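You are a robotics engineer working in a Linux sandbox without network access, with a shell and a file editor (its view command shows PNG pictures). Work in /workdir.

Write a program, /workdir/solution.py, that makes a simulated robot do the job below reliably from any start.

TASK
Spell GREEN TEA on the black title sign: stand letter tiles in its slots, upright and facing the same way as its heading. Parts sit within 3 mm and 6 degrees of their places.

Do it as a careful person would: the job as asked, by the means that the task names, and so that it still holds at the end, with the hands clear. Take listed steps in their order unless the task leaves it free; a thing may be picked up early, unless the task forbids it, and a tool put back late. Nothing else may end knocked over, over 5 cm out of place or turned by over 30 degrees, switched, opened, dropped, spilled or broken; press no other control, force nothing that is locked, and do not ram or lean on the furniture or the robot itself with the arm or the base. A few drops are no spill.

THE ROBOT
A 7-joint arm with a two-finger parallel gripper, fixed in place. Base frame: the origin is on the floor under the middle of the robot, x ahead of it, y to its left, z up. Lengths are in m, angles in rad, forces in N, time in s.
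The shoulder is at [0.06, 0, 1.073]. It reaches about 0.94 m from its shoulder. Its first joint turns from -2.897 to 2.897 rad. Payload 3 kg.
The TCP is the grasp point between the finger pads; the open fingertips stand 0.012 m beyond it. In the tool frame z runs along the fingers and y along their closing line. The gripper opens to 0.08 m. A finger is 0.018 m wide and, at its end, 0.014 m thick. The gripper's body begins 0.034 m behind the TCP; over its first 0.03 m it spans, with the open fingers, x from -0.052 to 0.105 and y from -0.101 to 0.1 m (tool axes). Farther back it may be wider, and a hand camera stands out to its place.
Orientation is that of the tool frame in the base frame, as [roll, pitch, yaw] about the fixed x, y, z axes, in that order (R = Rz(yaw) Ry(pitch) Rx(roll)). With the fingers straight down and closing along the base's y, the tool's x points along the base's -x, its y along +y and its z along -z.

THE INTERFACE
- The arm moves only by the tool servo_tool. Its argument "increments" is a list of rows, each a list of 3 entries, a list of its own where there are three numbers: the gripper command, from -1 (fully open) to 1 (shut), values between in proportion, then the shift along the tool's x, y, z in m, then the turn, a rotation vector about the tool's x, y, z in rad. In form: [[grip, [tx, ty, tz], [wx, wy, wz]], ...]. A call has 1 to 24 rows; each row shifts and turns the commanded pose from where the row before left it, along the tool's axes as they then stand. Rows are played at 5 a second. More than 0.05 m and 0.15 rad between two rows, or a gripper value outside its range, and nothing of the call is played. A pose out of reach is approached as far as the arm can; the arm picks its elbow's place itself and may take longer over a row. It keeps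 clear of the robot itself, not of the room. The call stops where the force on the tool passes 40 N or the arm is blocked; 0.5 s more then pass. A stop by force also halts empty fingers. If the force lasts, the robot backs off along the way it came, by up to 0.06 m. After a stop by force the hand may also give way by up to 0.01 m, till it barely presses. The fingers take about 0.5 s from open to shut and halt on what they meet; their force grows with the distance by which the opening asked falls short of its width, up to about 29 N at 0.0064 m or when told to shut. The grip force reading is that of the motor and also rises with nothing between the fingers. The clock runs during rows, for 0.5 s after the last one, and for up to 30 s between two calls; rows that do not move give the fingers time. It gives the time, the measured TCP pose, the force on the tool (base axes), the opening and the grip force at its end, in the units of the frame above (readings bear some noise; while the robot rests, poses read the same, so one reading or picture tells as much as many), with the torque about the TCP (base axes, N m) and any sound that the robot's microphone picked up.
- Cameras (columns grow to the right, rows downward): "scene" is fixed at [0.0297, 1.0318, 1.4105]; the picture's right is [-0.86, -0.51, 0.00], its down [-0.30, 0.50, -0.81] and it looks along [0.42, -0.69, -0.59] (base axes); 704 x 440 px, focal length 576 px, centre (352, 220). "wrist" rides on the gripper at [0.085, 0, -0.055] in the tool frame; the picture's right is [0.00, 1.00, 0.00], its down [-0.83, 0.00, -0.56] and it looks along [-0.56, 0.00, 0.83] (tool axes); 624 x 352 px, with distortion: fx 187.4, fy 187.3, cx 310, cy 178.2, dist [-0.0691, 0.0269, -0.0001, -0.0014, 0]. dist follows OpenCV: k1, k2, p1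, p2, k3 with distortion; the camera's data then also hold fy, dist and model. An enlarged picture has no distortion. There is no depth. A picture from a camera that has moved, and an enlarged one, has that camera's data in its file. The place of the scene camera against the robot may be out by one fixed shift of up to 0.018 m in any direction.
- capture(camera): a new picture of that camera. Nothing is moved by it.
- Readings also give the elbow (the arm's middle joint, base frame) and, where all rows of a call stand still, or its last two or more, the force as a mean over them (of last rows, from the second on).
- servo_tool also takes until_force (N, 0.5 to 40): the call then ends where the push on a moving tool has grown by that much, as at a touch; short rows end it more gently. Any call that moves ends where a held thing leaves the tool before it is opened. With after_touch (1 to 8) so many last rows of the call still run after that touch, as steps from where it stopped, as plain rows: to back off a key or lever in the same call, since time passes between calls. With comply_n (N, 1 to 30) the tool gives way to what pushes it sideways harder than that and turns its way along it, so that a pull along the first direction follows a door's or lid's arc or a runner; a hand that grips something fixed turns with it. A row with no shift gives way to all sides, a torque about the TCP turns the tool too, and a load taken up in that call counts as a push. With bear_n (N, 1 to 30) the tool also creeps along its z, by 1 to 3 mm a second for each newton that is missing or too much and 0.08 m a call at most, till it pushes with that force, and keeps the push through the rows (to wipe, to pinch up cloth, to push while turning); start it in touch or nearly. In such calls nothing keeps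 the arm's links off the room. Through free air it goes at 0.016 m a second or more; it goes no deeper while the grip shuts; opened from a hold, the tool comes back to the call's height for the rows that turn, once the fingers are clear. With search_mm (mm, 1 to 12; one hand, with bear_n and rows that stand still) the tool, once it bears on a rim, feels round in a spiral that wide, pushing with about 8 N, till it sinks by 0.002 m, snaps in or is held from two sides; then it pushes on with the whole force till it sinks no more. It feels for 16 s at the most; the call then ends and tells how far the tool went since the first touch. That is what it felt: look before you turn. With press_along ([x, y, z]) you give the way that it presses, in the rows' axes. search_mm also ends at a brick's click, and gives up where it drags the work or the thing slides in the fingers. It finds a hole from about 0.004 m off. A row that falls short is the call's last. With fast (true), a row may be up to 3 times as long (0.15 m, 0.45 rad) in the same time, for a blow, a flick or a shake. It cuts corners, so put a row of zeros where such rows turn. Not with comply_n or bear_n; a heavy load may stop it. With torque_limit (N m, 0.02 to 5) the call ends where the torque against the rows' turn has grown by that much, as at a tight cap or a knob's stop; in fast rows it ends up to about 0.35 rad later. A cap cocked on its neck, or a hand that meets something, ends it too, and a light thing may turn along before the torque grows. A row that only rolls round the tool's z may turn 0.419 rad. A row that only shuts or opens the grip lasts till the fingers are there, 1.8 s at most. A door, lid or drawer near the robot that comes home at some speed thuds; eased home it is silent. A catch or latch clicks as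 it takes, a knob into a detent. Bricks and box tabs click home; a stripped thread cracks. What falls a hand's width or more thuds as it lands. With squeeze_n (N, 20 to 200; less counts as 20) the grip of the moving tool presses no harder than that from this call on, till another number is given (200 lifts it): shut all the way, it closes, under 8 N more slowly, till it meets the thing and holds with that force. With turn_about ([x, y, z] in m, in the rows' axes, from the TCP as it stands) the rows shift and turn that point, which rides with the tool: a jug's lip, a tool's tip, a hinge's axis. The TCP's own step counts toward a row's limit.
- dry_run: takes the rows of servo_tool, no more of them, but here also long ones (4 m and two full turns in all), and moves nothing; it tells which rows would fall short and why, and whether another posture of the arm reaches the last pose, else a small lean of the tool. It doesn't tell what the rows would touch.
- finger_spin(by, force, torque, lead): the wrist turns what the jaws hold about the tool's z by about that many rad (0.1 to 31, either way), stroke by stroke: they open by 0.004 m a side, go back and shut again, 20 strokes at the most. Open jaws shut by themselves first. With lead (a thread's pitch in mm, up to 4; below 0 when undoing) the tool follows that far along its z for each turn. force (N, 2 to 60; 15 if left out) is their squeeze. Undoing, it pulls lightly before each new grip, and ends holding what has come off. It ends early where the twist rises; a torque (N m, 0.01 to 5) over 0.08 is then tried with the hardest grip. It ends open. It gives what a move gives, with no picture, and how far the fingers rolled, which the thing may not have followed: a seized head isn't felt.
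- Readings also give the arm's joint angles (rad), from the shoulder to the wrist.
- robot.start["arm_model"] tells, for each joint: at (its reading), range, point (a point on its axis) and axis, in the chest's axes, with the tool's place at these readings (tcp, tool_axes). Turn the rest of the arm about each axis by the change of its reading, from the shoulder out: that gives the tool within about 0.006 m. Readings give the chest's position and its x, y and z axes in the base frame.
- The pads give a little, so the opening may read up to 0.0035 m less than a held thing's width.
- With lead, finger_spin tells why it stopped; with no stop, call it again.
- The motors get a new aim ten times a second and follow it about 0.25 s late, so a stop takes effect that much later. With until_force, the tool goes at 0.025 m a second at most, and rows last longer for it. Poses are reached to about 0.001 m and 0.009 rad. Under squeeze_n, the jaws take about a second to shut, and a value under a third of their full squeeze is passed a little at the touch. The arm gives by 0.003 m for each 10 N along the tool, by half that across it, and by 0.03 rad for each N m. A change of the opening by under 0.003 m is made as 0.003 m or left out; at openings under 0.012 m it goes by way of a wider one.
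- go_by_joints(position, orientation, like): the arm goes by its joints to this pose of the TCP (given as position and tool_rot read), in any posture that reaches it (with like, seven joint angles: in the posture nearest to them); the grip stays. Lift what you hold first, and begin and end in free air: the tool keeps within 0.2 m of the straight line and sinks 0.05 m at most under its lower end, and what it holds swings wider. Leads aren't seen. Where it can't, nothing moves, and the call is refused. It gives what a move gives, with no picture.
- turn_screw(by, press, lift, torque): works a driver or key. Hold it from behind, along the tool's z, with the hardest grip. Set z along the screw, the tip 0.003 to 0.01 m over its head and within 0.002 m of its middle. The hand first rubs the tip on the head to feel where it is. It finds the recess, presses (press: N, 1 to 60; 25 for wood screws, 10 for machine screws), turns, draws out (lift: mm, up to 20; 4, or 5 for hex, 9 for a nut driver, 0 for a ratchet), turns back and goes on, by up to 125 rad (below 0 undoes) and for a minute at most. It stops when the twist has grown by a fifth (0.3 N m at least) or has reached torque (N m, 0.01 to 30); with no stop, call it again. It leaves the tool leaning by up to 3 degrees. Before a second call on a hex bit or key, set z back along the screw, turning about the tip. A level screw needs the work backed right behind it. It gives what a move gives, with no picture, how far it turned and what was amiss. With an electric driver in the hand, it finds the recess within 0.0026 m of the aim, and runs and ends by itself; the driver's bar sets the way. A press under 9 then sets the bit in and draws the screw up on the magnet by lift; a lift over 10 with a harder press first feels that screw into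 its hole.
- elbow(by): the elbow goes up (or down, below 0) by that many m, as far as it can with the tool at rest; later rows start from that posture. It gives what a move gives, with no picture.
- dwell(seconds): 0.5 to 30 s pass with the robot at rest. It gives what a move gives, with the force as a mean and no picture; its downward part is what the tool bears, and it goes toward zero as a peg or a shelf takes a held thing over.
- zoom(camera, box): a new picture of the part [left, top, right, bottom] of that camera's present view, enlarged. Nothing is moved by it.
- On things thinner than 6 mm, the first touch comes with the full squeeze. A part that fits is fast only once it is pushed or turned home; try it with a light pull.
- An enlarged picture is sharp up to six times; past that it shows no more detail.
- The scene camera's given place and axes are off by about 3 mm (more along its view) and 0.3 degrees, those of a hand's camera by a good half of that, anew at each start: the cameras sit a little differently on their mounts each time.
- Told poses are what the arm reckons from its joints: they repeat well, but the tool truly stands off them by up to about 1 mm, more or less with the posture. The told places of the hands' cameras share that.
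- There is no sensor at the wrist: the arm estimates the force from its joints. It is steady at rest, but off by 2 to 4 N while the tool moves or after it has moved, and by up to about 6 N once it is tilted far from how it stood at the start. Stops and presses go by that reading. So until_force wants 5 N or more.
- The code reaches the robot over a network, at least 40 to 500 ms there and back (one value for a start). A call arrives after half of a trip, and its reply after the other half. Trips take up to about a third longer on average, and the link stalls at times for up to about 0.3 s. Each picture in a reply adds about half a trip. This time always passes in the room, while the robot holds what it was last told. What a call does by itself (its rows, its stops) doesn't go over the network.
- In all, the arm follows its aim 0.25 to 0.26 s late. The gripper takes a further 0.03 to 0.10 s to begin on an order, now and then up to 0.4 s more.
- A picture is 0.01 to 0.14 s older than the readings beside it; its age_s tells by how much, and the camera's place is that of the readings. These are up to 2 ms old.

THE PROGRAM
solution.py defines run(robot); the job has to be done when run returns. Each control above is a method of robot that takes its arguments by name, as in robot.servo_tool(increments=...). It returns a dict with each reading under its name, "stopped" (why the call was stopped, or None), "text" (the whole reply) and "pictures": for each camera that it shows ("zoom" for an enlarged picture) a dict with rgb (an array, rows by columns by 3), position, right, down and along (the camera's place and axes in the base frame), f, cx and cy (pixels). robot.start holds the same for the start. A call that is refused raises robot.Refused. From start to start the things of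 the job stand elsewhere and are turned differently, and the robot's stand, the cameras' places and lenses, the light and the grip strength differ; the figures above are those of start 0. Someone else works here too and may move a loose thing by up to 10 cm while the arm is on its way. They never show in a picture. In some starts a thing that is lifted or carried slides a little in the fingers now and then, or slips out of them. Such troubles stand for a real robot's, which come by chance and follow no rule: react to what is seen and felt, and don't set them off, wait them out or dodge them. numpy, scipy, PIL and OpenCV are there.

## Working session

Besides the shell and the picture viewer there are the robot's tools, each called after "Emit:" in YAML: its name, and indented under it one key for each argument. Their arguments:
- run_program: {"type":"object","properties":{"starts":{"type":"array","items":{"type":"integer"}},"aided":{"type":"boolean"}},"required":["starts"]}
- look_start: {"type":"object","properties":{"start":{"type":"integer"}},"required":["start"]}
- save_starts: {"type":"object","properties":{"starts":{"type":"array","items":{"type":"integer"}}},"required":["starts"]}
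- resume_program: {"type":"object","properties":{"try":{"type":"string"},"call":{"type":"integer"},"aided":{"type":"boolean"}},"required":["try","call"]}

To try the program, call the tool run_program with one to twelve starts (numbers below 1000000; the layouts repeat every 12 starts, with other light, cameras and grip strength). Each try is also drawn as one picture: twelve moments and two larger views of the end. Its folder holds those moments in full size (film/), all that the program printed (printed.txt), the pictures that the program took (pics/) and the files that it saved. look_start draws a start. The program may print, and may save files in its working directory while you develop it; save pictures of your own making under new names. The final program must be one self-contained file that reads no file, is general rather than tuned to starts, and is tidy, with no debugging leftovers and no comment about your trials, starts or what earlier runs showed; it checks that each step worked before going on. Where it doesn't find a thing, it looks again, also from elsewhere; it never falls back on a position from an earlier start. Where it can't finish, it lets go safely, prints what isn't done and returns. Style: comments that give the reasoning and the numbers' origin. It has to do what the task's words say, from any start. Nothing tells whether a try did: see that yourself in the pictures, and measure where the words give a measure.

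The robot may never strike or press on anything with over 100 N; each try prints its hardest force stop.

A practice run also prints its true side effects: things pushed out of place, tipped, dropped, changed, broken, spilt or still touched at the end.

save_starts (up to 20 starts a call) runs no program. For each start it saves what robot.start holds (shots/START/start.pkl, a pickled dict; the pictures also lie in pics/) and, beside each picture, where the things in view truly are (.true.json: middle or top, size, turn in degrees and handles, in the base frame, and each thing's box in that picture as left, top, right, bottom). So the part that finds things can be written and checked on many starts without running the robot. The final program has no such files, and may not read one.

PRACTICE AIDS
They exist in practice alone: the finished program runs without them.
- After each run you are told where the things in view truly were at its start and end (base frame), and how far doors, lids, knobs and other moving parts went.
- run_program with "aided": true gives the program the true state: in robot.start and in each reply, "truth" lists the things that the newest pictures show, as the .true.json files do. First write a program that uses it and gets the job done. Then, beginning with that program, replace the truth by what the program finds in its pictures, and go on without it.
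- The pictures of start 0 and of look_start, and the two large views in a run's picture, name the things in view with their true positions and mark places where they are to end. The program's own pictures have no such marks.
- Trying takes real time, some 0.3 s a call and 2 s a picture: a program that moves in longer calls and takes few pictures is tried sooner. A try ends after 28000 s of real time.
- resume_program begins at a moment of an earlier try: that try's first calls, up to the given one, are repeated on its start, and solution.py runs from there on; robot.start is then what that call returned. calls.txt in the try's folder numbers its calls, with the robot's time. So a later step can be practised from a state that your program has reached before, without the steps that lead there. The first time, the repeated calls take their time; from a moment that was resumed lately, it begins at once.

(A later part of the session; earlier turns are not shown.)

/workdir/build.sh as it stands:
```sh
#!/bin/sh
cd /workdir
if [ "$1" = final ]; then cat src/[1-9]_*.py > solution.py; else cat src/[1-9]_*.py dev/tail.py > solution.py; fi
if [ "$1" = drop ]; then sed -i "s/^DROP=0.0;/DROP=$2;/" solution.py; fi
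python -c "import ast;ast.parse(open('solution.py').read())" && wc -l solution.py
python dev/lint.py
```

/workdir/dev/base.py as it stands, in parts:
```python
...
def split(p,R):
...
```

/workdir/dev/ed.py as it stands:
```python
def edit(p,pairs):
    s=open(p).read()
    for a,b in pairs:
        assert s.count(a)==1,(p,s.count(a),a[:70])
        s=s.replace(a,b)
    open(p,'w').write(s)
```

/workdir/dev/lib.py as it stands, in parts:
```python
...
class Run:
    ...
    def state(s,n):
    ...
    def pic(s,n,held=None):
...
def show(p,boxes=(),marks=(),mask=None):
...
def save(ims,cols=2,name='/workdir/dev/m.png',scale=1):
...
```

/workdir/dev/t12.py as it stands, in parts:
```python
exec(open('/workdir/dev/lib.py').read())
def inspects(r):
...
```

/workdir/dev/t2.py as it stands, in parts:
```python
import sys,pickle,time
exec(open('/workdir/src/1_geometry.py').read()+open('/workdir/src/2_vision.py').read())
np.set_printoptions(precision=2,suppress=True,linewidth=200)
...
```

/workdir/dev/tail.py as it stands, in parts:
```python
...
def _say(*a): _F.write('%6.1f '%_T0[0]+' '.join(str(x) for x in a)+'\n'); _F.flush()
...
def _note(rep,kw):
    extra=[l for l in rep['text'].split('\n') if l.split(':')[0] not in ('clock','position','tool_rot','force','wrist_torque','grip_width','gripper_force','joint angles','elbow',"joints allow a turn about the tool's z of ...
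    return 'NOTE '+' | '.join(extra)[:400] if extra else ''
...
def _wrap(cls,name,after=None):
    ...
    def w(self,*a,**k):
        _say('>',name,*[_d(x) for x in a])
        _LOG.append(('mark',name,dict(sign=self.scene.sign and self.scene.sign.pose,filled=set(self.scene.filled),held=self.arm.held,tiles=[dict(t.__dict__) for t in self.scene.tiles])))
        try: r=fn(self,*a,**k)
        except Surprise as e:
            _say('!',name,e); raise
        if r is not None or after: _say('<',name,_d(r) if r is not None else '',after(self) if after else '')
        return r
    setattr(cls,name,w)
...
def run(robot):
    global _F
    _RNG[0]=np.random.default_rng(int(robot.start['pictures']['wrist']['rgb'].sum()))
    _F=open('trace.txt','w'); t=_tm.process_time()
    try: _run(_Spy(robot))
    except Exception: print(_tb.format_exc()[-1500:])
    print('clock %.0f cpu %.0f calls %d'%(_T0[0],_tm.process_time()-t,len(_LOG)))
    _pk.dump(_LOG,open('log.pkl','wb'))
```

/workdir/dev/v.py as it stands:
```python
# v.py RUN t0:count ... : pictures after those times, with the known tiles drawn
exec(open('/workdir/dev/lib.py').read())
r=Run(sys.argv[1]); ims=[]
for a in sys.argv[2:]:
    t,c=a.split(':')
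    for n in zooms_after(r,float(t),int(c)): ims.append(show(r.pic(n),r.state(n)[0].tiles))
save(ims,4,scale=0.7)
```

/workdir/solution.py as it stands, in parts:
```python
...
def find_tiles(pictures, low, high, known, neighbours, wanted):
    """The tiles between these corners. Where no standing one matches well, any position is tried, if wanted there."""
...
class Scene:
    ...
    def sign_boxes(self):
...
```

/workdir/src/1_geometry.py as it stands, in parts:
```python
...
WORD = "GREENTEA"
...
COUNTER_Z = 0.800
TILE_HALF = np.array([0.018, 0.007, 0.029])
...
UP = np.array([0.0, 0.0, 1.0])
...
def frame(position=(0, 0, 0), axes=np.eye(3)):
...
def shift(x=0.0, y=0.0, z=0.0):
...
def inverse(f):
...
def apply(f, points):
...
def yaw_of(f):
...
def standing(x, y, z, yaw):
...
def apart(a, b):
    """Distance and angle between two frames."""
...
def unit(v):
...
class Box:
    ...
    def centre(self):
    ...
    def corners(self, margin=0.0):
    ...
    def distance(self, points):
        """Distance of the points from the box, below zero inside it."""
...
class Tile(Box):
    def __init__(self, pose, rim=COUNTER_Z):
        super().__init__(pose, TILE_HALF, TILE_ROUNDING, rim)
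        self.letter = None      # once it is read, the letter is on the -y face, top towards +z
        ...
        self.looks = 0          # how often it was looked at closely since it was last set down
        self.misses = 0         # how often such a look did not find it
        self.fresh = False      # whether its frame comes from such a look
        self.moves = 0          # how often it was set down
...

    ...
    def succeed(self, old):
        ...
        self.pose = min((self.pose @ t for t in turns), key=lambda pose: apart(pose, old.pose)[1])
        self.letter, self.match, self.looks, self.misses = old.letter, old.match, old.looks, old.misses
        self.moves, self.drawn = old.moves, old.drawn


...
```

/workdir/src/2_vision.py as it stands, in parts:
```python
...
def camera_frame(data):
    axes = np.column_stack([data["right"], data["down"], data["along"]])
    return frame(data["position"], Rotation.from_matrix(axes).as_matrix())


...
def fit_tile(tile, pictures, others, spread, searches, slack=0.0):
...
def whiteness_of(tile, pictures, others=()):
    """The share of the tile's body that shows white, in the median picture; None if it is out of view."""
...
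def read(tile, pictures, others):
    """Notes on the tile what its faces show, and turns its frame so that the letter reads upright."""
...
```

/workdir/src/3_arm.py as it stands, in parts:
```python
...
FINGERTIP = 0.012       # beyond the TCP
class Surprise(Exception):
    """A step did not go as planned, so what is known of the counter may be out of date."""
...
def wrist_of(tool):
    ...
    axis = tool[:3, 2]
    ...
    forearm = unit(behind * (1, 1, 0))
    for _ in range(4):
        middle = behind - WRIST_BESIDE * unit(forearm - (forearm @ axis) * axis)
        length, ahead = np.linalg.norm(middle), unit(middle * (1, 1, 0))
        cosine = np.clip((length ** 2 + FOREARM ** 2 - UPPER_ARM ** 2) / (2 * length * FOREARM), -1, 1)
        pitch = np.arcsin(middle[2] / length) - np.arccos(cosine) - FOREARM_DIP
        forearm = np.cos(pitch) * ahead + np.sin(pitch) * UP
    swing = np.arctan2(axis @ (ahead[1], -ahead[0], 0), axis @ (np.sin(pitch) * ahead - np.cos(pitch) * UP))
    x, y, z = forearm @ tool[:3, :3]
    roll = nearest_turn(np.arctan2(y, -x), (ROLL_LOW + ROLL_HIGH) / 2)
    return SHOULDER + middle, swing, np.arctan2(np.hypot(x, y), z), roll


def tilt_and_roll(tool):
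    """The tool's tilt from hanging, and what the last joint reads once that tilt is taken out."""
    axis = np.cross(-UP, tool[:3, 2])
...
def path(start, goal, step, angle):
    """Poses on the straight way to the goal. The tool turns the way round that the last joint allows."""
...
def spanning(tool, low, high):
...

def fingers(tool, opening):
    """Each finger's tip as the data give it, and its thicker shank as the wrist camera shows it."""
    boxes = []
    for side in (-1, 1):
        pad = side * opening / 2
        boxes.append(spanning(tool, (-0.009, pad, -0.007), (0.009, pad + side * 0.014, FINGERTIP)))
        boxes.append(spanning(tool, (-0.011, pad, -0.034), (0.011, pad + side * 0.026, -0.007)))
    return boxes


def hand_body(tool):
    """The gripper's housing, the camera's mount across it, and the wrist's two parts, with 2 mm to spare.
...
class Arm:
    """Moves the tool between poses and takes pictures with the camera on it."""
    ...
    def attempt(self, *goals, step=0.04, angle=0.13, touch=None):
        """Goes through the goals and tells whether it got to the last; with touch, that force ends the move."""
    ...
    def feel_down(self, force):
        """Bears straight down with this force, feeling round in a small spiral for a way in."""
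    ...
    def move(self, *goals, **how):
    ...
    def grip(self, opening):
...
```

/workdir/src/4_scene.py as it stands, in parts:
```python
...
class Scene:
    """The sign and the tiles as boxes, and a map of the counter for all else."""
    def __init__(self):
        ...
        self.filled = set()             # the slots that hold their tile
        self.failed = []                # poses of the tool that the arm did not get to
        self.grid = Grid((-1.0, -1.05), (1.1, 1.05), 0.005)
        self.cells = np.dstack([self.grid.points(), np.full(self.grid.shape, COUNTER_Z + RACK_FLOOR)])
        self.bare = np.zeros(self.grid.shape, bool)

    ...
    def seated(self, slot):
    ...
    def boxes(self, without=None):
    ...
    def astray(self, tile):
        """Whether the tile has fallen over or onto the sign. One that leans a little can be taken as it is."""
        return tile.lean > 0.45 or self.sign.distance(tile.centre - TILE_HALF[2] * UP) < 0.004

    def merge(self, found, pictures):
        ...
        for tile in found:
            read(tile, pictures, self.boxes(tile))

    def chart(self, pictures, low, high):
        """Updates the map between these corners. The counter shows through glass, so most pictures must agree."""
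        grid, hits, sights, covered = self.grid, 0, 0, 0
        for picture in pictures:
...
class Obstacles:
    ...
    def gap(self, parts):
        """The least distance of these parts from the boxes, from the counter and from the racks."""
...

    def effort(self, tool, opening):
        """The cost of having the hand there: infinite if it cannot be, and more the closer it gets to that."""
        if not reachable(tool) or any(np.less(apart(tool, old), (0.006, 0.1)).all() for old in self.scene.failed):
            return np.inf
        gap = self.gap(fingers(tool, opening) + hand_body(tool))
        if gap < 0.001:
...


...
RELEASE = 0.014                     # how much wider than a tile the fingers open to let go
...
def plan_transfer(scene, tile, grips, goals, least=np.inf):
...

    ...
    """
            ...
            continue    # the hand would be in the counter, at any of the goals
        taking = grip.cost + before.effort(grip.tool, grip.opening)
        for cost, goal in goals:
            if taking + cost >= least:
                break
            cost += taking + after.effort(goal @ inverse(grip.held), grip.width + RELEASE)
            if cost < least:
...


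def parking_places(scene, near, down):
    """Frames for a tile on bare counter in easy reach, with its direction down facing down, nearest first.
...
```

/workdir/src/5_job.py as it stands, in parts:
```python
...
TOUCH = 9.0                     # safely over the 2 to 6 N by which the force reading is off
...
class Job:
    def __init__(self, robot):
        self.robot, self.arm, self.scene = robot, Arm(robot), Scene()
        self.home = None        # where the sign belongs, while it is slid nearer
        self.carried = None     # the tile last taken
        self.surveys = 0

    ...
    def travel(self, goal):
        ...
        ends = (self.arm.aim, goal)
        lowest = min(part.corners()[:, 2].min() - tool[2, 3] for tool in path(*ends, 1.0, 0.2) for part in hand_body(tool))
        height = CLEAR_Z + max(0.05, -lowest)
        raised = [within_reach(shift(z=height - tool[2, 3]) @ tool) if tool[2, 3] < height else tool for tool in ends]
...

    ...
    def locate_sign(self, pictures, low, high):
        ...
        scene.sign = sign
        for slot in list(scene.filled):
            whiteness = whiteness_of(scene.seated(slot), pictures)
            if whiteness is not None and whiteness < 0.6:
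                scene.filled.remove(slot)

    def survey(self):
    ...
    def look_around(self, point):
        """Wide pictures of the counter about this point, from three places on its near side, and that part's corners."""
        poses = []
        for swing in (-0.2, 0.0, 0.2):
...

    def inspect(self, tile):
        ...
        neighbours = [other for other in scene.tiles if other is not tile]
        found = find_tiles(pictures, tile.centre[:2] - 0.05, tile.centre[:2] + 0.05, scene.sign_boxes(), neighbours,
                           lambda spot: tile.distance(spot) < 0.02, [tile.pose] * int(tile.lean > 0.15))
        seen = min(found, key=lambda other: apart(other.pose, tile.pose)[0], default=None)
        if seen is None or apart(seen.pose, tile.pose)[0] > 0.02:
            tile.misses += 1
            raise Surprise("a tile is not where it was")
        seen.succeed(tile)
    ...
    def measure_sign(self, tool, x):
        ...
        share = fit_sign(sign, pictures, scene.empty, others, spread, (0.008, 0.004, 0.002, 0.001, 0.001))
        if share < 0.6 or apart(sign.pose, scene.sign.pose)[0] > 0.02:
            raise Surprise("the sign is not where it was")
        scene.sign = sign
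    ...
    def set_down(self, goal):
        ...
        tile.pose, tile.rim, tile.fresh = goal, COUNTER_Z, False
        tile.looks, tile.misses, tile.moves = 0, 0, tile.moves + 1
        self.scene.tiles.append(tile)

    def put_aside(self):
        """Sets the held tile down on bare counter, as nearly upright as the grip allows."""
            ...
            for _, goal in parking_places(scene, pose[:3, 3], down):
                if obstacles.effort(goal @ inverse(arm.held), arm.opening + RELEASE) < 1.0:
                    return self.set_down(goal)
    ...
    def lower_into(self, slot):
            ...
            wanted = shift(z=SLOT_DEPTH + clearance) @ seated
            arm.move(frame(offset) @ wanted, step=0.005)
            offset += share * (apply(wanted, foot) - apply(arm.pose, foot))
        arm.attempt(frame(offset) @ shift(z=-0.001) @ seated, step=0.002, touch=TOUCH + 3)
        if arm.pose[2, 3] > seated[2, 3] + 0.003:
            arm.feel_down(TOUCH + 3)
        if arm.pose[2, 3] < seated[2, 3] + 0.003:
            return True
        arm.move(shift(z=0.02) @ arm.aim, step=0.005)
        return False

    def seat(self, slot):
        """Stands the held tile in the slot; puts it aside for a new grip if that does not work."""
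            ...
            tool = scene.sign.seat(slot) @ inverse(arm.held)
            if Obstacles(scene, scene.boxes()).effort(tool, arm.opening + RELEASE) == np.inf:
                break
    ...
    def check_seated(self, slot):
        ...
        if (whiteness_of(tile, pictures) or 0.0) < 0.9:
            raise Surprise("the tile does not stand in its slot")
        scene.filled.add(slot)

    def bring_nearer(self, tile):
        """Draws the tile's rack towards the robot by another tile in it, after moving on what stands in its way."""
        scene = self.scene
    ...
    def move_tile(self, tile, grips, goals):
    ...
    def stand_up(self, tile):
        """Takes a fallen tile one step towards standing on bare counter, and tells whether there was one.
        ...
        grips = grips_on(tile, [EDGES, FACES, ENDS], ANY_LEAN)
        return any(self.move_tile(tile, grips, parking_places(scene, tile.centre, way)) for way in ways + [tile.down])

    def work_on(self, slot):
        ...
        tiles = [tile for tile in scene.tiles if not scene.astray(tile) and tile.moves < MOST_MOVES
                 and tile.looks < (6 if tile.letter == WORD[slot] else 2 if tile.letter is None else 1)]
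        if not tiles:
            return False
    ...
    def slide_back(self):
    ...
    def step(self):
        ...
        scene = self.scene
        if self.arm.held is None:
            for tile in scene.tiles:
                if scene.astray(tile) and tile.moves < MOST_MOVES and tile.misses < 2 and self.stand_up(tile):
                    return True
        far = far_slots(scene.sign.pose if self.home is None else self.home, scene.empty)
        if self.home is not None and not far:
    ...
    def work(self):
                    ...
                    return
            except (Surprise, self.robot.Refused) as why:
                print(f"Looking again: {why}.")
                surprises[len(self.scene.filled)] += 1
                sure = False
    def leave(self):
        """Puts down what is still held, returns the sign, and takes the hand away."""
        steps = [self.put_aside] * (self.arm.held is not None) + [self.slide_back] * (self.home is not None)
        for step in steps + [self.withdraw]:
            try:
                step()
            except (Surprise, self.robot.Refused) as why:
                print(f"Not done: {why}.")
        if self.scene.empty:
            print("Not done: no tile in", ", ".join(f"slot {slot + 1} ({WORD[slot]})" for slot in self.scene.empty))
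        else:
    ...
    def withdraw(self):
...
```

```bash
cd /workdir && awk '$1>470 && $1<530' runs/016_start0/trace.txt | sed -e 's/NOTE mean force: \[[^]]*\] *$//' -e 's/q \[[^]]*\]//' | cut -c1-190 | head -60; python dev/v.py 016_start0 484:8
```

```text
 471.2       #312 4 [0.6086, 0.4143, 0.9022] F [-1.9, -0.3, -0.2] w 0.0281   
 471.2 > check_seated 6
 473.3       #313 7 [0.5299, 0.3982, 0.9735] F [-1.3, 0.3, -1.5] w 0.0281   
 473.3       #314 zoom {'camera': 'wrist', 'box': [185, 117, 260, 197]}
 473.3 < work_on True 
 473.3 > work_on 4
 473.3 < work_on False 
 473.3 > work_on 7
 473.3 > inspect Tile[A 0.92 (0.7219 0.1536 0.8283 yaw 123.0 tilt 0.0) up [-0. -0.  1.] rim 0.800 sc 1.00]
 479.2       #315 24 [0.6803, 0.0547, 0.954] F [-0.6, 0.3, 0.7] w 0.0281   
 480.0       #316 1 [0.6803, 0.0549, 0.954] F [-0.6, 0.3, 0.7] w 0.0281   
 481.2       #317 elbow [0.6803, 0.0541, 0.9534] F [0.1, 1.1, 0.6] w 0.0281   NOTE out of reach, approached as far as the arm can: row 1
 481.2       #318 zoom {'camera': 'wrist', 'box': [368, 26, 513, 145]}
 483.7       #319 8 [0.8306, 0.1528, 0.954] F [-2.1, -0.6, -0.4] w 0.0281   
 483.7       #320 zoom {'camera': 'wrist', 'box': [105, 28, 251, 146]}
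 483.7 < inspect Tile[A 0.92 (0.7228 0.1522 0.8283 yaw 123.4 tilt 0.0) up [-0.  0.  1.] rim 0.800 sc 1.00] 
 483.7 > take Tile[A 0.92 (0.7228 0.1522 0.8283 yaw 123.4 tilt 0.0) up [-0.  0.  1.] rim 0.800 sc 1.00] Grip[c 0.51 (0.7303 0.1409 0.8463 yaw -56.6 tilt 0.0) open 0.034 sp 0.122 roll -1.95]
 483.7       #321 dry every row is in reach
 485.5       #322 1 [0.8307, 0.1529, 0.9541] F [-2.2, -0.7, -0.5] w 0.034   
 490.9       #323 24 [0.7392, 0.1412, 0.9493] F [-2.2, -1.5, 2.0] w 0.034   
 492.5       #324 5 [0.731, 0.1404, 0.8799] F [-0.4, 0.2, 0.8] w 0.034   
 494.9       #325 9 [0.7306, 0.1401, 0.8454] F [-0.7, 0.1, 0.3] w 0.034   
 495.9       #326 1 [0.7307, 0.1401, 0.8455] F [-0.7, 0.2, 0.4] w 0.0141   
 497.4       TRUTH letter a tile [0.722, 0.153, 0.844] 124.0 1
 497.4       #327 4 [0.7308, 0.1402, 0.8602] F [0.2, -0.8, 0.3] w 0.0141   
 497.4 > seat 7
 497.4 > measure_sign (0.6140 0.3880 0.9524 yaw 101.6 tilt 0.1) 0.1570
 502.8       #328 24 [0.676, 0.332, 0.9499] F [-2.8, 0.4, 0.7] w 0.0141   
 505.2       #329 9 [0.6582, 0.3962, 0.951] F [0.3, -0.4, -0.5] w 0.0141   
 505.2       #330 zoom {'camera': 'wrist', 'box': [204, 79, 311, 214]}
 507.4       #331 6 [0.5696, 0.3778, 0.9506] F [-0.9, -1.1, 0.9] w 0.0141   
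 507.4       #332 zoom {'camera': 'wrist', 'box': [311, 79, 418, 214]}
 507.4    fit Sign 1.00
 507.4 < measure_sign  (0.5882 0.5285 0.8169 yaw -78.5 tilt 0.1)
 507.4 > measure_held
 507.4       #333 zoom {'camera': 'wrist', 'box': [272, 175, 351, 329]}
 507.4    fit Tile 0.87
 507.4 < measure_held True [-17.51   0.11  17.14] [ 0.11  2.06 -0.04]
 507.4 > lower_into 7
 509.7       #334 6 [0.6163, 0.3924, 0.902] F [-0.5, 0.6, 1.7] w 0.0141   
 511.1       #335 4 [0.6163, 0.3925, 0.8927] F [-1.5, -1.1, 4.9] w 0.0141   
 512.5       #336 4 [0.617, 0.3925, 0.8919] F [-2.8, -2.9, 20.9] w 0.0141   
 512.5 ! lower_into the arm was stopped on its way
 512.5 ! seat the arm was stopped on its way
 512.5 ! work_on the arm was stopped on its way
 512.5 > look_around [0.58819747 0.52847818 0.81690882]
 517.8       #337 23 [0.6315, 0.3806, 1.0576] F [-2.2, 0.3, 2.9] w 0.0141   
 517.8 ! look_around the arm was stopped on its way
 517.8 > look_around [0.58819747 0.52847818 0.81690882]
 519.2       #338 4 [0.6325, 0.3803, 1.0697] F [-1.1, 1.2, -0.2] w 0.0141   
 519.2       #339 zoom {'camera': 'wrist', 'box': [110, 0, 510, 225]}
 521.4       #340 7 [0.5447, 0.4855, 1.0698] F [-0.4, -0.9, 1.5] w 0.0141   
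 521.4       #341 zoom {'camera': 'wrist', 'box': [110, 0, 510, 225]}
 523.7       #342 7 [0.4377, 0.5717, 1.0691] F [-1.1, 0.3, 1.1] w 0.0141   
 523.7       #343 zoom {'camera': 'wrist', 'box': [110, 0, 510, 225]}
 523.7 < look_around [[Pic Pic Pic] [0.28819747 0.22847818] [0.88819747 0.82847818]] 
 523.7 > locate_sign [Pic Pic Pic] [0.28819747 0.22847818] [0.88819747 0.82847818]
 523.7 < locate_sign  (0.5856 0.5301 0.8166 yaw -78.5 tilt 0.1){0, 1, 2, 3, 5, 6}
 523.7 > seat 7
 523.7 > measure_sign (0.6132 0.3939 0.9509 yaw 101.5 tilt 2.0) 0.1570
```

View /workdir/dev/m.png

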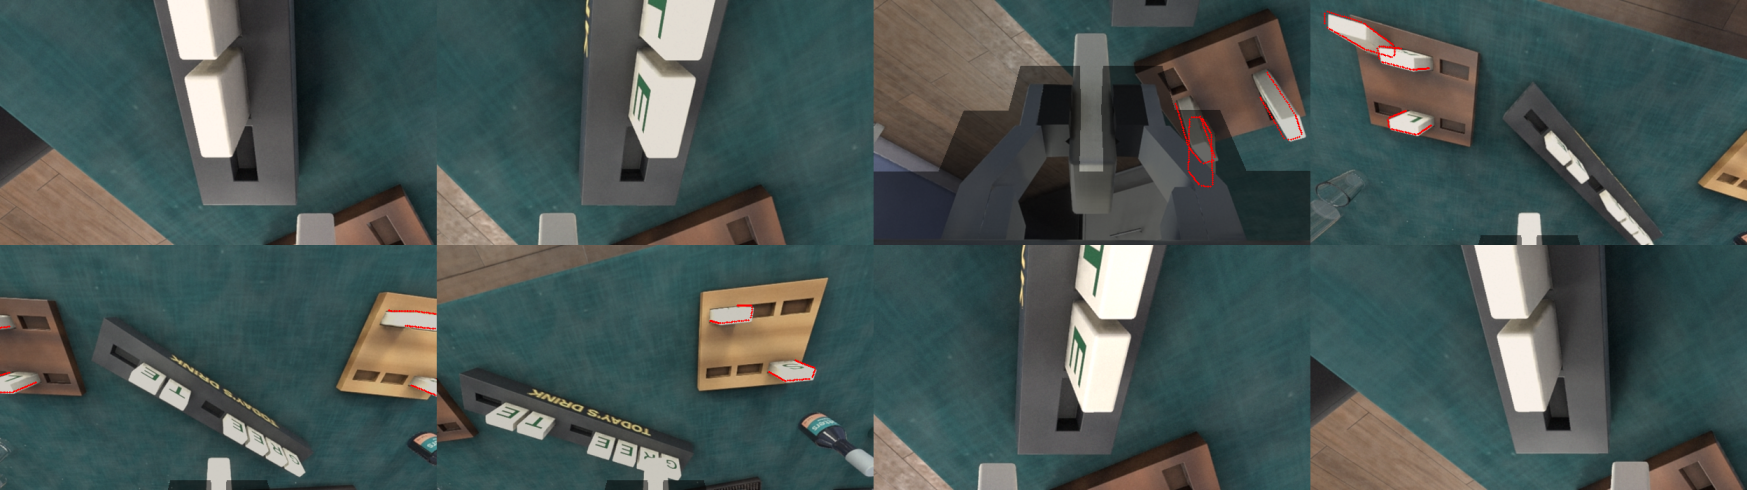

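```bash
cd /workdir && python - <<'E'
exec(open('/workdir/dev/lib.py').read())
import collections
C=collections.Counter(); ex={}
for name in sorted(os.listdir('runs')):
    if name[:3] not in ('010','011','014','016'): continue
    r=Run(name)
    for n,(f,kw,rep) in r.calls.items():
        if f in('zoom','dry_run'): continue
        for l in rep['text'].split('\n'):
            k=l.split(':')[0]
            if k in ('clock','position','tool_rot','force','wrist_torque','grip_width','gripper_force','joint angles','elbow',"joints allow a turn about the tool's z of",'chest position','chest axes','mean force','truth'): continue
            key=f+' '+re.sub(r'[-\d.]+','#',l)[:330]; C[key]+=1; ex[key]=(name,n)
for k,v in C.most_common(25): print(v,k,ex[k])
E
```

```text
358 elbow out of reach, approached as far as the arm can: row # ('016_start3', 635)
80 servo_tool stopped in row #: the force on the tool changed by as much as was asked; the commanded pose now lies on the row's line, as far along as the tool got ('016_start3', 652)
30 servo_tool the tool went since the first touch: [#, #, #] ('016_start3', 375)
28 servo_tool stopped in row #: it sank and bears again, or is held from two sides; the commanded pose is now the measured one ('016_start3', 375)
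12 servo_tool stopped in row #: the held thing left the tool; the commanded pose is now the measured one ('014_start8', 701)
7 servo_tool heard: thud ('014_start8', 701)
```

```bash
cd /workdir && grep -nE 'Tile\[N|take_stock|DROP|> survey' runs/016_start0/trace.txt | cut -c1-150 | head -40; echo; grep -nE 'take_stock|DROP|> survey|work_on False|^ *[0-9.]+ ! ' runs/016_start3/trace.txt | cut -c1-120 | tail -22
```

```text
3:   0.0 > survey
24:  21.2 > take_stock [8] [-0.31320056 -0.57241912] [1.11968828 1.05517037]
25:  21.2 < take_stock  
29:           Tile[None 0.00 (0.7215 0.1534 0.8282 yaw 124.3 tilt 0.0) up [-0. -0.  1.] rim 0.800 sc 1.00]
34:           Tile[None 0.00 (0.8162 0.2807 0.8291 yaw 125.8 tilt 0.0) up [-0. -0.  1.] rim 0.800 sc 0.99]
35:           Tile[N 0.93 (0.7414 0.1952 0.8347 yaw -48.8 tilt 0.0) up [0. 0. 1.] rim 0.816 sc 0.99]
68:  56.6 > inspect Tile[None 0.00 (0.7215 0.1534 0.8282 yaw 124.3 tilt 0.0) up [-0. -0.  1.] rim 0.800 sc 1.00]
77:  65.3 > inspect Tile[None 0.00 (0.8162 0.2807 0.8291 yaw 125.8 tilt 0.0) up [-0. -0.  1.] rim 0.800 sc 0.99]
175: 157.2 > take_stock [Pic Pic Pic] [0.28565905 0.22824808] [0.88565905 0.82824808]
176: 157.2 < take_stock  
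179:           Tile[N 0.93 (0.7414 0.1952 0.8347 yaw -48.8 tilt 0.0) up [0. 0. 1.] rim 0.816 sc 0.99]
278: 233.2 ! DROP on purpose
284: 236.6 > survey
310: 264.7 > take_stock [10] [-0.40568681 -0.67759205] [1.16788502 1.1098376 ]
311: 264.7 < take_stock  
319:           Tile[N 0.92 (0.7410 0.1942 0.8366 yaw -47.9 tilt 0.0) up [0. 0. 1.] rim 0.816 sc 0.98]
362: 303.9 > inspect Tile[N 0.92 (0.7410 0.1942 0.8366 yaw -47.9 tilt 0.0) up [0. 0. 1.] rim 0.816 sc 0.98]
367: 309.9 < inspect Tile[N 0.92 (0.7394 0.1920 0.8353 yaw -47.1 tilt 0.0) up [ 0. -0.  1.] rim 0.816 sc 1.00] 
368: 309.9 > take Tile[N 0.92 (0.7394 0.1920 0.8353 yaw -47.1 tilt 0.0) up [ 0. -0.  1.] rim 0.816 sc 1.00] Grip[c 0.40 (0.7394 0.1920 0.8533 yaw -47.
378: 318.8 ! DROP on purpose
384: 321.8 > survey
410: 350.1 > take_stock [9] [-0.485097   -0.71468509] [1.05904734 0.99687503]
411: 350.1 < take_stock  
419:           Tile[None 0.00 (0.7351 0.1879 0.8375 yaw -49.3 tilt 19.6) up [0.   0.34 0.94] rim 0.800 sc 0.83]
421: 350.1 > inspect Tile[None 0.00 (0.7351 0.1879 0.8375 yaw -49.3 tilt 19.6) up [0.   0.34 0.94] rim 0.800 sc 0.83]
426: 364.6 < inspect Tile[None 0.00 (0.7335 0.1856 0.8357 yaw -46.6 tilt 18.7) up [0.01 0.32 0.95] rim 0.800 sc 0.92] 
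477: 402.9 > inspect Tile[None 0.00 (0.7335 0.1856 0.8357 yaw -46.6 tilt 18.7) up [0.01 0.32 0.95] rim 0.800 sc 0.92]
482: 407.5 < inspect Tile[None 0.00 (0.7332 0.1851 0.8361 yaw -48.3 tilt 17.6) up [-0.    0.3   0.95] rim 0.800 sc 0.98] 
648: 544.6 > survey
669: 567.8 > take_stock [8] [-0.31320056 -0.57241912] [1.11968828 1.05517037]
670: 567.8 < take_stock  
675:           Tile[N 0.91 (0.7341 0.1867 0.8400 yaw -47.6 tilt 19.4) up [0.   0.33 0.94] rim 0.800 sc 0.97]
677: 567.8 > inspect Tile[N 0.91 (0.7341 0.1867 0.8400 yaw -47.6 tilt 19.4) up [0.   0.33 0.94] rim 0.800 sc 0.97]
682: 581.3 < inspect Tile[N 0.91 (0.7339 0.1858 0.8357 yaw -46.6 tilt 18.8) up [0.   0.32 0.95] rim 0.800 sc 0.91] 
683: 581.3 > take Tile[N 0.91 (0.7339 0.1858 0.8357 yaw -46.6 tilt 18.8) up [0.   0.32 0.95] rim 0.800 sc 0.91] Grip[c 0.43 (0.7296 0.1818 0.8527 yaw 

598: 598.2 ! work_on the tile slipped out of the fingers
599: 598.2 > survey
624: 627.4 > take_stock [10] [-0.59703067 -0.55008318] [1.19237858 1.13215545]
625: 627.4 < take_stock  
694: 698.1 ! DROP on purpose
697: 704.4 ! measure_sign the tile slipped out of the fingers
698: 704.4 ! seat the tile slipped out of the fingers
699: 704.4 ! work_on the tile slipped out of the fingers
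700: 704.4 > survey
730: 739.6 > take_stock [10] [-0.64363501 -0.61798119] [1.08404802 1.02346086]
731: 739.6 < take_stock  
1014:1064.0 ! DROP on purpose
1018:1067.8 ! measure_sign the tile slipped out of the fingers
1019:1067.8 ! seat the tile slipped out of the fingers
1020:1067.8 ! work_on the tile slipped out of the fingers
1021:1067.8 > survey
1041:1089.9 > take_stock [8] [-0.48937917 -0.44793517] [1.14446886 1.08195413]
1042:1089.9 < take_stock  
1081:1123.4 < work_on False 
1082:1123.4 > survey
1109:1156.7 > take_stock [10] [-0.59703067 -0.55008318] [1.19237858 1.13215545]
1110:1156.7 < take_stock  
```

```bash
cd /workdir && sed -n '1042,1082p;1110,1125p' runs/016_start3/trace.txt | grep -v '#' | cut -c1-170
```

```text
1089.9 < take_stock  
           Tile[M 0.84 (0.3275 0.6184 0.8346 yaw -54.6 tilt 0.0) up [ 0. -0.  1.] rim 0.816 sc 1.00]
           Tile[L 0.99 (0.7465 0.3162 0.8351 yaw -35.8 tilt 0.0) up [-0.  0.  1.] rim 0.816 sc 1.00]
           Tile[S 0.95 (0.3329 0.7389 0.8346 yaw -53.8 tilt 0.0) up [ 0. -0.  1.] rim 0.816 sc 0.98]
           Tile[K 0.94 (0.7024 0.2554 0.8372 yaw -34.6 tilt 0.0) up [-0. -0.  1.] rim 0.816 sc 0.68]
1089.9 > work_on 0
1089.9 > inspect Tile[M 0.84 (0.3275 0.6184 0.8346 yaw -54.6 tilt 0.0) up [ 0. -0.  1.] rim 0.816 sc 1.00]
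1100.2 < inspect Tile[M 0.81 (0.3275 0.6172 0.8348 yaw -53.9 tilt 0.0) up [ 0. -0.  1.] rim 0.816 sc 0.90] 
1100.2 < work_on True 
1100.2 > work_on 0
1100.2 > inspect Tile[K 0.94 (0.7024 0.2554 0.8372 yaw -34.6 tilt 0.0) up [-0. -0.  1.] rim 0.816 sc 0.68]
1107.3 < inspect Tile[K 0.91 (0.7020 0.2534 0.8352 yaw -35.1 tilt 0.0) up [-0.  0.  1.] rim 0.816 sc 0.98] 
1107.3 < work_on True 
1107.3 > work_on 0
1107.3 > inspect Tile[S 0.95 (0.3329 0.7389 0.8346 yaw -53.8 tilt 0.0) up [ 0. -0.  1.] rim 0.816 sc 0.98]
1116.0 < inspect Tile[S 0.95 (0.3348 0.7375 0.8357 yaw -53.3 tilt 0.0) up [ 0. -0.  1.] rim 0.816 sc 1.00] 
1116.0 < work_on True 
1116.0 > work_on 0
1116.0 > inspect Tile[L 0.99 (0.7465 0.3162 0.8351 yaw -35.8 tilt 0.0) up [-0.  0.  1.] rim 0.816 sc 1.00]
1123.4 < inspect Tile[L 0.99 (0.7458 0.3143 0.8352 yaw -35.6 tilt 0.0) up [0. 0. 1.] rim 0.816 sc 0.98] 
1123.4 < work_on True 
1123.4 > work_on 0
1123.4 < work_on False 
1123.4 > survey
1156.7 < take_stock  
           Tile[L 0.98 (0.7465 0.3163 0.8352 yaw -35.0 tilt 0.0) up [-0. -0.  1.] rim 0.816 sc 1.00]
           Tile[M 0.79 (0.3276 0.6186 0.8345 yaw -53.8 tilt 0.0) up [ 0. -0.  1.] rim 0.816 sc 0.99]
           Tile[S 0.94 (0.3329 0.7390 0.8341 yaw -53.3 tilt 0.0) up [-0. -0.  1.] rim 0.816 sc 0.98]
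           Tile[K 0.96 (0.7029 0.2554 0.8358 yaw -33.5 tilt 0.0) up [-0. -0.  1.] rim 0.816 sc 0.93]
           Tile[None 0.00 (0.7364 0.2361 0.8230 yaw -14.2 tilt 90.0) up [-0.  1. -0.] rim 0.800 sc 0.95]
1156.7 > stand_up Tile[None 0.00 (0.7364 0.2361 0.8230 yaw -14.2 tilt 90.0) up [-0.  1. -0.] rim 0.800 sc 0.95]
1156.7 > inspect Tile[None 0.00 (0.7364 0.2361 0.8230 yaw -14.2 tilt 90.0) up [-0.  1. -0.] rim 0.800 sc 0.95]
1173.1 < inspect Tile[None 0.00 (0.7349 0.2355 0.8230 yaw -15.1 tilt 90.0) up [-0.  1. -0.] rim 0.800 sc 1.00] 
1173.1 < stand_up True 
1173.1 > stand_up Tile[None 0.00 (0.7349 0.2355 0.8230 yaw -15.1 tilt 90.0) up [-0.  1. -0.] rim 0.800 sc 1.00]
```

```bash
cd /workdir && cat > dev/t15.py <<'E'
exec(open('/workdir/dev/lib.py').read())
import collections
C=collections.Counter(); ims=[]; M=[]
for name in sorted(os.listdir('runs')):
    if name[:3] not in ('009','010','011','014','016'): continue
    r=Run(name); slot=None
    for l in open(r.dir+'/trace.txt'):
        m=re.search(r'> check_seated (\d)',l)
        if m: slot=int(m.group(1))
        m=re.search(r'#(\d+) zoom',l)
        if m and slot is not None:
            n=int(m.group(1)); sc,_=r.state(n); p=r.pic(n); t=sc.seated(slot); seat=t.pose
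            front=-t.pose[:3,1]@unit(p.eye-t.centre)
            share=fit_tile(t,[p],sc.boxes(),[0.002]*3+[0.02]*3,(0.003,0.002,0.001))
            read(t,[p],sc.boxes())
            k=('front' if front>0.25 else 'back' if front<-0.25 else 'edge', 'none' if t.letter is None else 'ok' if t.letter==WORD[slot] and apart(t.pose,seat)[1]<0.5 else 'WRONG')
            C[k]+=1; M.append((share,*(1000*apply(inverse(seat),t.centre)),np.degrees(apart(t.pose,seat)[1])))
            if k[1]=='WRONG' or k==('front','none'): print(name,n,WORD[slot],t.letter,t.match,front); ims.append(show(p,[t]))
            slot=None
print(C); M=np.array(M); print(np.percentile(M,[0,5,50,95,100],axis=0))
if ims: save(ims[:8],4,scale=0.6)
E
python dev/t15.py
```

```text
009_start0 133 R None 0.0 0.37571020031638774
009_start4 87 G None 0.0 0.3793170440494197
009_start4 110 R None 0.0 0.3760269268954057
009_start4 133 E None 0.0 0.37752900151965285
009_start4 514 E None 0.0 0.3789601542055328
009_start4 537 N None 0.0 0.3839296774193649
009_start4 560 T None 0.0 0.3760441149379067
009_start4 583 E None 0.0 0.3756771727333737
009_start4 608 A None 0.0 0.3782124188305279
009_start6 45 A None 0.0 0.37204516755979944
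009_start6 97 E None 0.0 0.3735684089163546
009_start6 122 T None 0.0 0.3698263244101542
010_start0 65 G None 0.0 0.3732645107200085
010_start0 88 R None 0.0 0.3775716981721607
010_start0 131 E None 0.0 0.36766568529549326
010_start0 154 E None 0.0 0.36841650406447873
010_start0 177 N None 0.0 0.37097560064618024
010_start0 200 T None 0.0 0.37434248916452284
010_start0 234 E None 0.0 0.36816546386813276
010_start0 261 A None 0.0 0.3775053202318355
010_start1 151 N None 0.0 0.3684427063080888
010_start1 181 E None 0.0 0.3707729177879894
010_start1 212 E None 0.0 0.37019829630814927
010_start1 236 R None 0.0 0.36916132394498996
010_start1 261 G None 0.0 0.3667953440264816
010_start2 88 G None 0.0 0.37269261534620046
010_start2 112 R None 0.0 0.3711336173138085
010_start2 135 E None 0.0 0.3812073608655005
010_start2 158 E None 0.0 0.38525210609791843
010_start2 202 N None 0.0 0.3770614841442505
010_start2 225 T None 0.0 0.376330863484169
010_start2 282 E None 0.0 0.37578243490736
010_start2 305 A None 0.0 0.37855383030734935
010_start3 107 T None 0.0 0.376646915631154
010_start3 151 N None 0.0 0.37440266826300844
010_start3 175 E None 0.0 0.36920627800197053
010_start3 202 E None 0.0 0.36320602983088396
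010_start3 228 R None 0.0 0.37200456334532095
010_start3 252 G None 0.0 0.37415298430418087
011_start10 81 G None 0.0 0.36767015067779313
011_start10 142 R None 0.0 0.37949562664638575
011_start10 169 E None 0.0 0.37309464496377776
011_start10 196 E None 0.0 0.3729632194667267
011_start10 256 N None 0.0 0.37316404007456533
011_start10 282 T None 0.0 0.3779318836898004
011_start10 370 A None 0.0 0.37091983959294483
011_start10 420 E None 0.0 0.3725221058348497
011_start11 61 G None 0.0 0.37848732335941887
011_start11 85 R None 0.0 0.375307443165287
011_start11 137 E None 0.0 0.38122892123097984
011_start11 162 E None 0.0 0.3785242212311727
011_start11 188 N None 0.0 0.38414811385121617
011_start11 213 T None 0.0 0.3782584365578411
011_start11 272 E None 0.0 0.37980854240255624
011_start11 296 A None 0.0 0.3763445082205229
011_start5 131 E None 0.0 0.3644034446698085
011_start5 155 T None 0.0 0.3702683906817239
011_start5 179 N None 0.0 0.3671855715836648
011_start5 204 E None 0.0 0.3698756057637803
011_start5 241 E None 0.0 0.37167108487263334
011_start5 265 R None 0.0 0.3636592659969919
011_start5 291 G None 0.0 0.3727617484239035
011_start7 143 R None 0.0 0.3713315611353312
011_start8 191 E None 0.0 0.3736625231469123
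011_start9 264 N None 0.0 0.3701236718308909
011_start9 289 E None 0.0 0.36915671527064164
011_start9 330 R None 0.0 0.37107458092799983
014_start7 223 R None 0.0 0.3634681307684751
014_start7 271 E None 0.0 0.3708709475276088
014_start7 479 E None 0.0 0.3543633373066051
014_start7 505 N None 0.0 0.36671659485781305
014_start7 532 T None 0.0 0.3671952659750082
014_start7 637 E None 0.0 0.3722779748786932
014_start7 724 A None 0.0 0.37077518069368615
014_start8 425 E None 0.0 0.3739610349166713
014_start8 577 N None 0.0 0.3777585273649746
014_start8 600 T None 0.0 0.3741619170478258
014_start8 771 E None 0.0 0.37266619813133006
014_start8 798 A None 0.0 0.38234151176042275
016_start0 73 G None 0.0 0.3896977100422418
016_start0 96 R None 0.0 0.3761036839596696
016_start0 145 E None 0.0 0.37032875262189424
016_start0 202 E None 0.0 0.37266416048631423
016_start0 291 T None 0.0 0.377910959421701
016_start0 314 E None 0.0 0.3726356722735211
016_start0 357 A None 0.0 0.3751758475573327
016_start0 399 N None 0.0 0.3807750509170173
016_start2 151 G None 0.0 0.38245290149366057
016_start2 174 R None 0.0 0.38185991781307965
016_start2 197 E None 0.0 0.3830181605771308
016_start2 220 E None 0.0 0.38006781647457444
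016_start2 270 N None 0.0 0.37570995498347
016_start2 293 T None 0.0 0.37547967162099083
016_start2 408 E None 0.0 0.37872807324306546
016_start2 431 A None 0.0 0.37752726158813077
016_start3 163 T None 0.0 0.3721731124656407
016_start3 317 N None 0.0 0.37121163954606134
016_start3 379 E None 0.0 0.37148639316225524
016_start3 541 E None 0.0 0.3672232784425132
016_start3 565 R None 0.0 0.37442268198690004
016_start3 679 G None 0.0 0.3675758227731306
Counter({('front', 'none'): 101, ('back', 'none'): 17, ('edge', 'none'): 1})
[[ 0. -0. -0.  0.  0.]
 [ 0. -0. -0.  0.  0.]
 [ 0.  0.  0.  0.  0.]
 [ 0.  0.  0.  0.  0.]
 [ 0.  0.  0.  0.  0.]]
```

```bash
cd /workdir && sed -i 's/sc,_=r.state(n); p=r.pic(n);/sc,_=r.state(n); sc.filled.discard(slot); p=r.pic(n);/' dev/t15.py && python dev/t15.py | tail -12
```

```text
Counter({('front', 'ok'): 101, ('back', 'none'): 17, ('edge', 'none'): 1})
[[ 0.45 -2.98 -1.31 -2.41  0.03]
 [ 0.95 -0.79 -0.69 -0.21  0.08]
 [ 1.    0.13 -0.03  0.37  0.26]
 [ 1.    0.66  0.89  1.07  0.68]
 [ 1.    4.47  2.06  1.37  1.8 ]]
```

```bash
cd /workdir && python - <<'E'
exec(open('dev/ed.py').read())
edit('src/1_geometry.py',[
("""        self.misses = 0         # how often such a look did not find it
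""",""),
("""        self.letter, self.match, self.looks, self.misses = old.letter, old.match, old.looks, old.misses
        self.moves, self.drawn = old.moves, old.drawn
""","""        self.letter, self.match, self.looks = old.letter, old.match, old.looks
        self.moves, self.drawn = old.moves, old.drawn
"""),
])
edit('src/3_arm.py',[
('''def fingers(tool, opening):
    """Each finger's tip as the data give it, and its thicker shank as the wrist camera shows it."""
    boxes = []
    for side in (-1, 1):
        pad = side * opening / 2
        boxes.append(spanning(tool, (-0.009, pad, -0.007), (0.009, pad + side * 0.014, FINGERTIP)))
        boxes.append(spanning(tool, (-0.011, pad, -0.034), (0.011, pad + side * 0.026, -0.007)))
    return boxes
''','''def fingers(tool, opening, stroke=0.0):
    """Each finger's tip as the data give it, and its thicker shank as the wrist camera shows it.

    With a stroke, they take up all the room that they sweep in opening by that much.
    """
    boxes = []
    for side in (-1, 1):
        shut, opened = side * opening / 2, side * (opening + stroke) / 2
        boxes.append(spanning(tool, (-0.009, shut, -0.007), (0.009, opened + side * 0.014, FINGERTIP)))
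        boxes.append(spanning(tool, (-0.011, shut, -0.034), (0.011, opened + side * 0.026, -0.007)))
    return boxes
''')])
edit('src/4_scene.py',[
("""        self.failed = []                # poses of the tool that the arm did not get to
""","""        self.failed = []                # poses of the tool that the arm did not get to
        self.missed = []                # places where a close look did not find the tile expected there
"""),
('''        """Whether the tile has fallen over or onto the sign. One that leans a little can be taken as it is."""
        return tile.lean > 0.45 or self.sign.distance(tile.centre - TILE_HALF[2] * UP) < 0.004
''','''        """Whether the tile has fallen over or onto the sign. One that is read may lean a little and still be taken."""
        return tile.lean > (0.45 if tile.letter else 0.15) or self.sign.distance(tile.centre - TILE_HALF[2] * UP) < 0.004

    def misses(self, tile):
        return sum(np.linalg.norm(place - tile.centre) < 0.025 for place in self.missed)

    def vacated(self, pictures):
        """The filled slots in which these pictures show no tile."""
        shares = {slot: whiteness_of(self.seated(slot), pictures) for slot in self.filled}
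        return {slot for slot, share in shares.items() if share is not None and share < 0.6}
'''),
('''    def effort(self, tool, opening):
''','''    def effort(self, tool, opening, stroke=0.0):
'''),
("gap = self.gap(fingers(tool, opening) + hand_body(tool))","gap = self.gap(fingers(tool, opening, stroke) + hand_body(tool))"),
("""        taking = grip.cost + before.effort(grip.tool, grip.opening)
""","""        taking = grip.cost + before.effort(grip.tool, grip.opening)
        if taking < least and after.gap(fingers(grip.tool, grip.width)) < 0.001:
            continue    # the shutting fingers would catch a neighbour
"""),
("after.effort(goal @ inverse(grip.held), grip.width + RELEASE)","after.effort(goal @ inverse(grip.held), grip.width, RELEASE)"),
])
edit('src/5_job.py',[
("""        lowest = min(part.corners()[:, 2].min() - tool[2, 3] for tool in path(*ends, 1.0, 0.2) for part in hand_body(tool))
""","""        way = path(*ends, 1.0, 0.2)
        lowest = min(part.corners()[:, 2].min() - tool[2, 3] for tool in way for part in hand_body(tool))
"""),
("""        for slot in list(scene.filled):
            whiteness = whiteness_of(scene.seated(slot), pictures)
            if whiteness is not None and whiteness < 0.6:
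                scene.filled.remove(slot)
""","""        scene.filled -= scene.vacated(pictures)
"""),
("[tile.pose] * int(tile.lean > 0.15))","[tile.pose] if tile.lean > 0.15 or scene.astray(tile) else [])"),
("""        if seen is None or apart(seen.pose, tile.pose)[0] > 0.02:
            tile.misses += 1
""","""        if seen is None or apart(seen.pose, tile.pose)[0] > 0.025:
            scene.missed.append(tile.centre)
"""),
("""        if share < 0.6 or apart(sign.pose, scene.sign.pose)[0] > 0.02:
""","""        if share < 0.6 or apart(sign.pose, scene.sign.pose)[0] > 0.02 or scene.vacated(pictures):
"""),
("""        tile.looks, tile.misses, tile.moves = 0, 0, tile.moves + 1
""","""        tile.looks, tile.moves = 0, tile.moves + 1
"""),
("obstacles.effort(goal @ inverse(arm.held), arm.opening + RELEASE)","obstacles.effort(goal @ inverse(arm.held), arm.opening, RELEASE)"),
("effort(tool, arm.opening + RELEASE) == np.inf","effort(tool, arm.opening, RELEASE) == np.inf"),
("""            arm.move(frame(offset) @ wanted, step=0.005)
            offset += share * (apply(wanted, foot) - apply(arm.pose, foot))
        arm.attempt(frame(offset) @ shift(z=-0.001) @ seated, step=0.002, touch=TOUCH + 3)
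        if arm.pose[2, 3] > seated[2, 3] + 0.003:
            arm.feel_down(TOUCH + 3)
        if arm.pose[2, 3] < seated[2, 3] + 0.003:
            return True
        arm.move(shift(z=0.02) @ arm.aim, step=0.005)
        return False
""","""            if not arm.attempt(frame(offset) @ wanted, step=0.005, touch=TOUCH + 3):
                break
            offset += share * (apply(wanted, foot) - apply(arm.pose, foot))
        else:
            arm.attempt(frame(offset) @ shift(z=-0.001) @ seated, step=0.002, touch=TOUCH + 3)
            if arm.pose[2, 3] > seated[2, 3] + 0.003:
                arm.feel_down(TOUCH + 3)
            if arm.pose[2, 3] < seated[2, 3] + 0.003:
                return True
        arm.move(shift(z=0.02) @ arm.aim, step=0.005)
        return False
"""),
("""            raise Surprise("the tile does not stand in its slot")
""","""            raise Surprise("the tile does not stand in its slot")
        read(tile, pictures, scene.boxes())
        if tile.letter not in (None, WORD[slot]) or apart(tile.pose, scene.sign.seat(slot))[1] > 0.1:
            raise Surprise("the tile in the slot does not read right")
"""),
("""                 and tile.looks < (6 if tile.letter == WORD[slot] else 2 if tile.letter is None else 1)]
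""","""                 and scene.misses(tile) < 3
                 and tile.looks < (6 if tile.letter == WORD[slot] else 2 if tile.letter is None else 1)]
"""),
("tile.misses < 2 and self.stand_up(tile)","scene.misses(tile) < 3 and self.stand_up(tile)"),
("""        if self.arm.held is None:
            raise Surprise("no tile for the empty slots was found or can be taken")
""","""        if self.arm.held is None:
            for tile in scene.tiles:
                tile.looks = min(tile.looks, 1)     # what hid a face or stood in the way may be gone by now
            raise Surprise("no tile for the empty slots was found or can be taken")
"""),
])
E
./build.sh drop 0.5
```

```text
1781 solution.py
unknown attribute __name__ 1771
unknown attribute __dict__ 1749
```

```bash
cd /workdir && python - <<'E'
exec(open('dev/ed.py').read())
edit('src/4_scene.py',[
("""        self.missed = []                # places where a close look did not find the tile expected there
""","""        self.missed = []                # places where a close look did not find the tile expected there
        self.origins = None             # the letters and frames of the loose tiles as they first stood
"""),
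('''        """Whether the tile has fallen over or onto the sign. One that is read may lean a little and still be taken."""
        return tile.lean > (0.45 if tile.letter else 0.15) or self.sign.distance(tile.centre - TILE_HALF[2] * UP) < 0.004
''','''        """Whether the tile has fallen over or onto the sign. One that is read may lean a little and still be taken."""
        on_sign = self.sign.distance(tile.centre - TILE_HALF[2] * UP) < 0.004
        return on_sign or tile.lean > (0.45 if tile.letter else 0.15)

    def origin_of(self, tile):
        """Where a spare tile stood before it was knocked over, as a list of that one goal or of none."""
        poses = [pose for letter, pose in self.origins if letter in (tile.letter, None)
                 and all(box.distance(pose[:3, 3]) > 0.015 for box in self.boxes(tile))]
        poses = sorted(poses, key=lambda pose: apart(pose, tile.pose)[0])
        return [(0.0, pose) for pose in poses[:1] if tile.letter and tile.letter not in WORD]
'''),
("""            read(tile, pictures, self.boxes(tile))
""","""            read(tile, pictures, self.boxes(tile))
        if self.origins is None:
            self.origins = [(tile.letter, standing(*tile.centre[:2], COUNTER_Z + TILE_HALF[2], yaw_of(tile.pose)))
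                            for tile in self.tiles if not tile.racked]
"""),
])
edit('src/5_job.py',[
("""        read(tile, pictures, scene.boxes())
        if tile.letter not in (None, WORD[slot]) or""","""        tile.letter = WORD[slot]        # unless the picture shows otherwise
        read(tile, pictures, scene.boxes())
        if tile.letter != WORD[slot] or"""),
("""        return any(self.move_tile(tile, grips, parking_places(scene, tile.centre, way)) for way in ways + [tile.down])
""","""        return self.move_tile(tile, grips, scene.origin_of(tile)) or any(
            self.move_tile(tile, grips, parking_places(scene, tile.centre, way)) for way in ways + [tile.down])
"""),
("""            for tile in scene.tiles:
                tile.looks = min(tile.looks, 1)     # what hid a face or stood in the way may be gone by now
""","""            # What hid a face or stood in the way may be gone by now, so all tiles get another chance.
            scene.missed.clear()
            for tile in scene.tiles:
                tile.looks = min(tile.looks, 1)
"""),
("""            except (Surprise, self.robot.Refused) as why:
                print(f"Looking again: {why}.")
""","""            except self.troubles as why:
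                print(f"Looking again: {why}.")
"""),
("""        self.robot, self.arm, self.scene = robot, Arm(robot), Scene()
""","""        self.robot, self.arm, self.scene = robot, Arm(robot), Scene()
        # A picture that shows nothing of use can leave a calculation without data, hence the ValueError.
        self.troubles = (Surprise, robot.Refused, ValueError)
"""),
("""        steps = [self.put_aside] * (self.arm.held is not None) + [self.slide_back] * (self.home is not None)
        for step in steps + [self.withdraw]:
            try:
                step()
            except (Surprise, self.robot.Refused) as why:
                print(f"Not done: {why}.")
        if self.scene.empty:
""","""        for _ in range(4):
            try:
                if self.arm.held is not None:
                    self.put_aside()
                if self.home is not None:
                    self.slide_back()
                self.withdraw()
                break
            except self.troubles as why:
                print(f"While leaving: {why}.")
        if self.home is not None:
            print("Not done: the sign is not back in its place.")
        if self.scene.empty:
"""),
])
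E
python - <<'E'
s=open('/workdir/dev/tail.py').read()
s=s.replace("    except Exception: print(","    except Exception: print(")
s=s.replace("""        except Surprise as e:
            _say('!',name,e); raise""","""        except Surprise as e:
            _say('!',name,e); raise
        except ValueError as e:
            _say('! BUG',name,_tb.format_exc()[-700:]); raise""")
open('/workdir/dev/tail.py','w').write(s)
E
cd /workdir; ./build.sh final; ./build.sh drop 0.5 >/dev/null
```

```text
1719 solution.py
long line 1361 121
long line 1382 130
```

```bash
cd /workdir; ./build.sh final >/dev/null; sed -n '1361p;1382p' solution.py; python - <<'E'
exec(open('dev/ed.py').read())
edit('src/5_job.py',[
('''        """Wide pictures of the counter about this point, from three places on its near side, and that part's corners."""
''','''        """Wide pictures of the counter about this point from three places before it, and that part's corners."""
'''),
("""        found = find_tiles(pictures, tile.centre[:2] - 0.05, tile.centre[:2] + 0.05, scene.sign_boxes(), neighbours,
                           lambda spot: tile.distance(spot) < 0.02, [tile.pose] if tile.lean > 0.15 or scene.astray(tile) else [])
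""","""        hints = [tile.pose] if tile.lean > 0.15 or scene.astray(tile) else []
        found = find_tiles(pictures, tile.centre[:2] - 0.05, tile.centre[:2] + 0.05, scene.sign_boxes(), neighbours,
                           lambda spot: tile.distance(spot) < 0.02, hints)
""")])
E
./build.sh final; ./build.sh drop 0.4
```

```text
        """Wide pictures of the counter about this point, from three places on its near side, and that part's corners."""
                           lambda spot: tile.distance(spot) < 0.02, [tile.pose] if tile.lean > 0.15 or scene.astray(tile) else [])
1720 solution.py
1808 solution.py
unknown attribute __name__ 1798
unknown attribute __dict__ 1774
```

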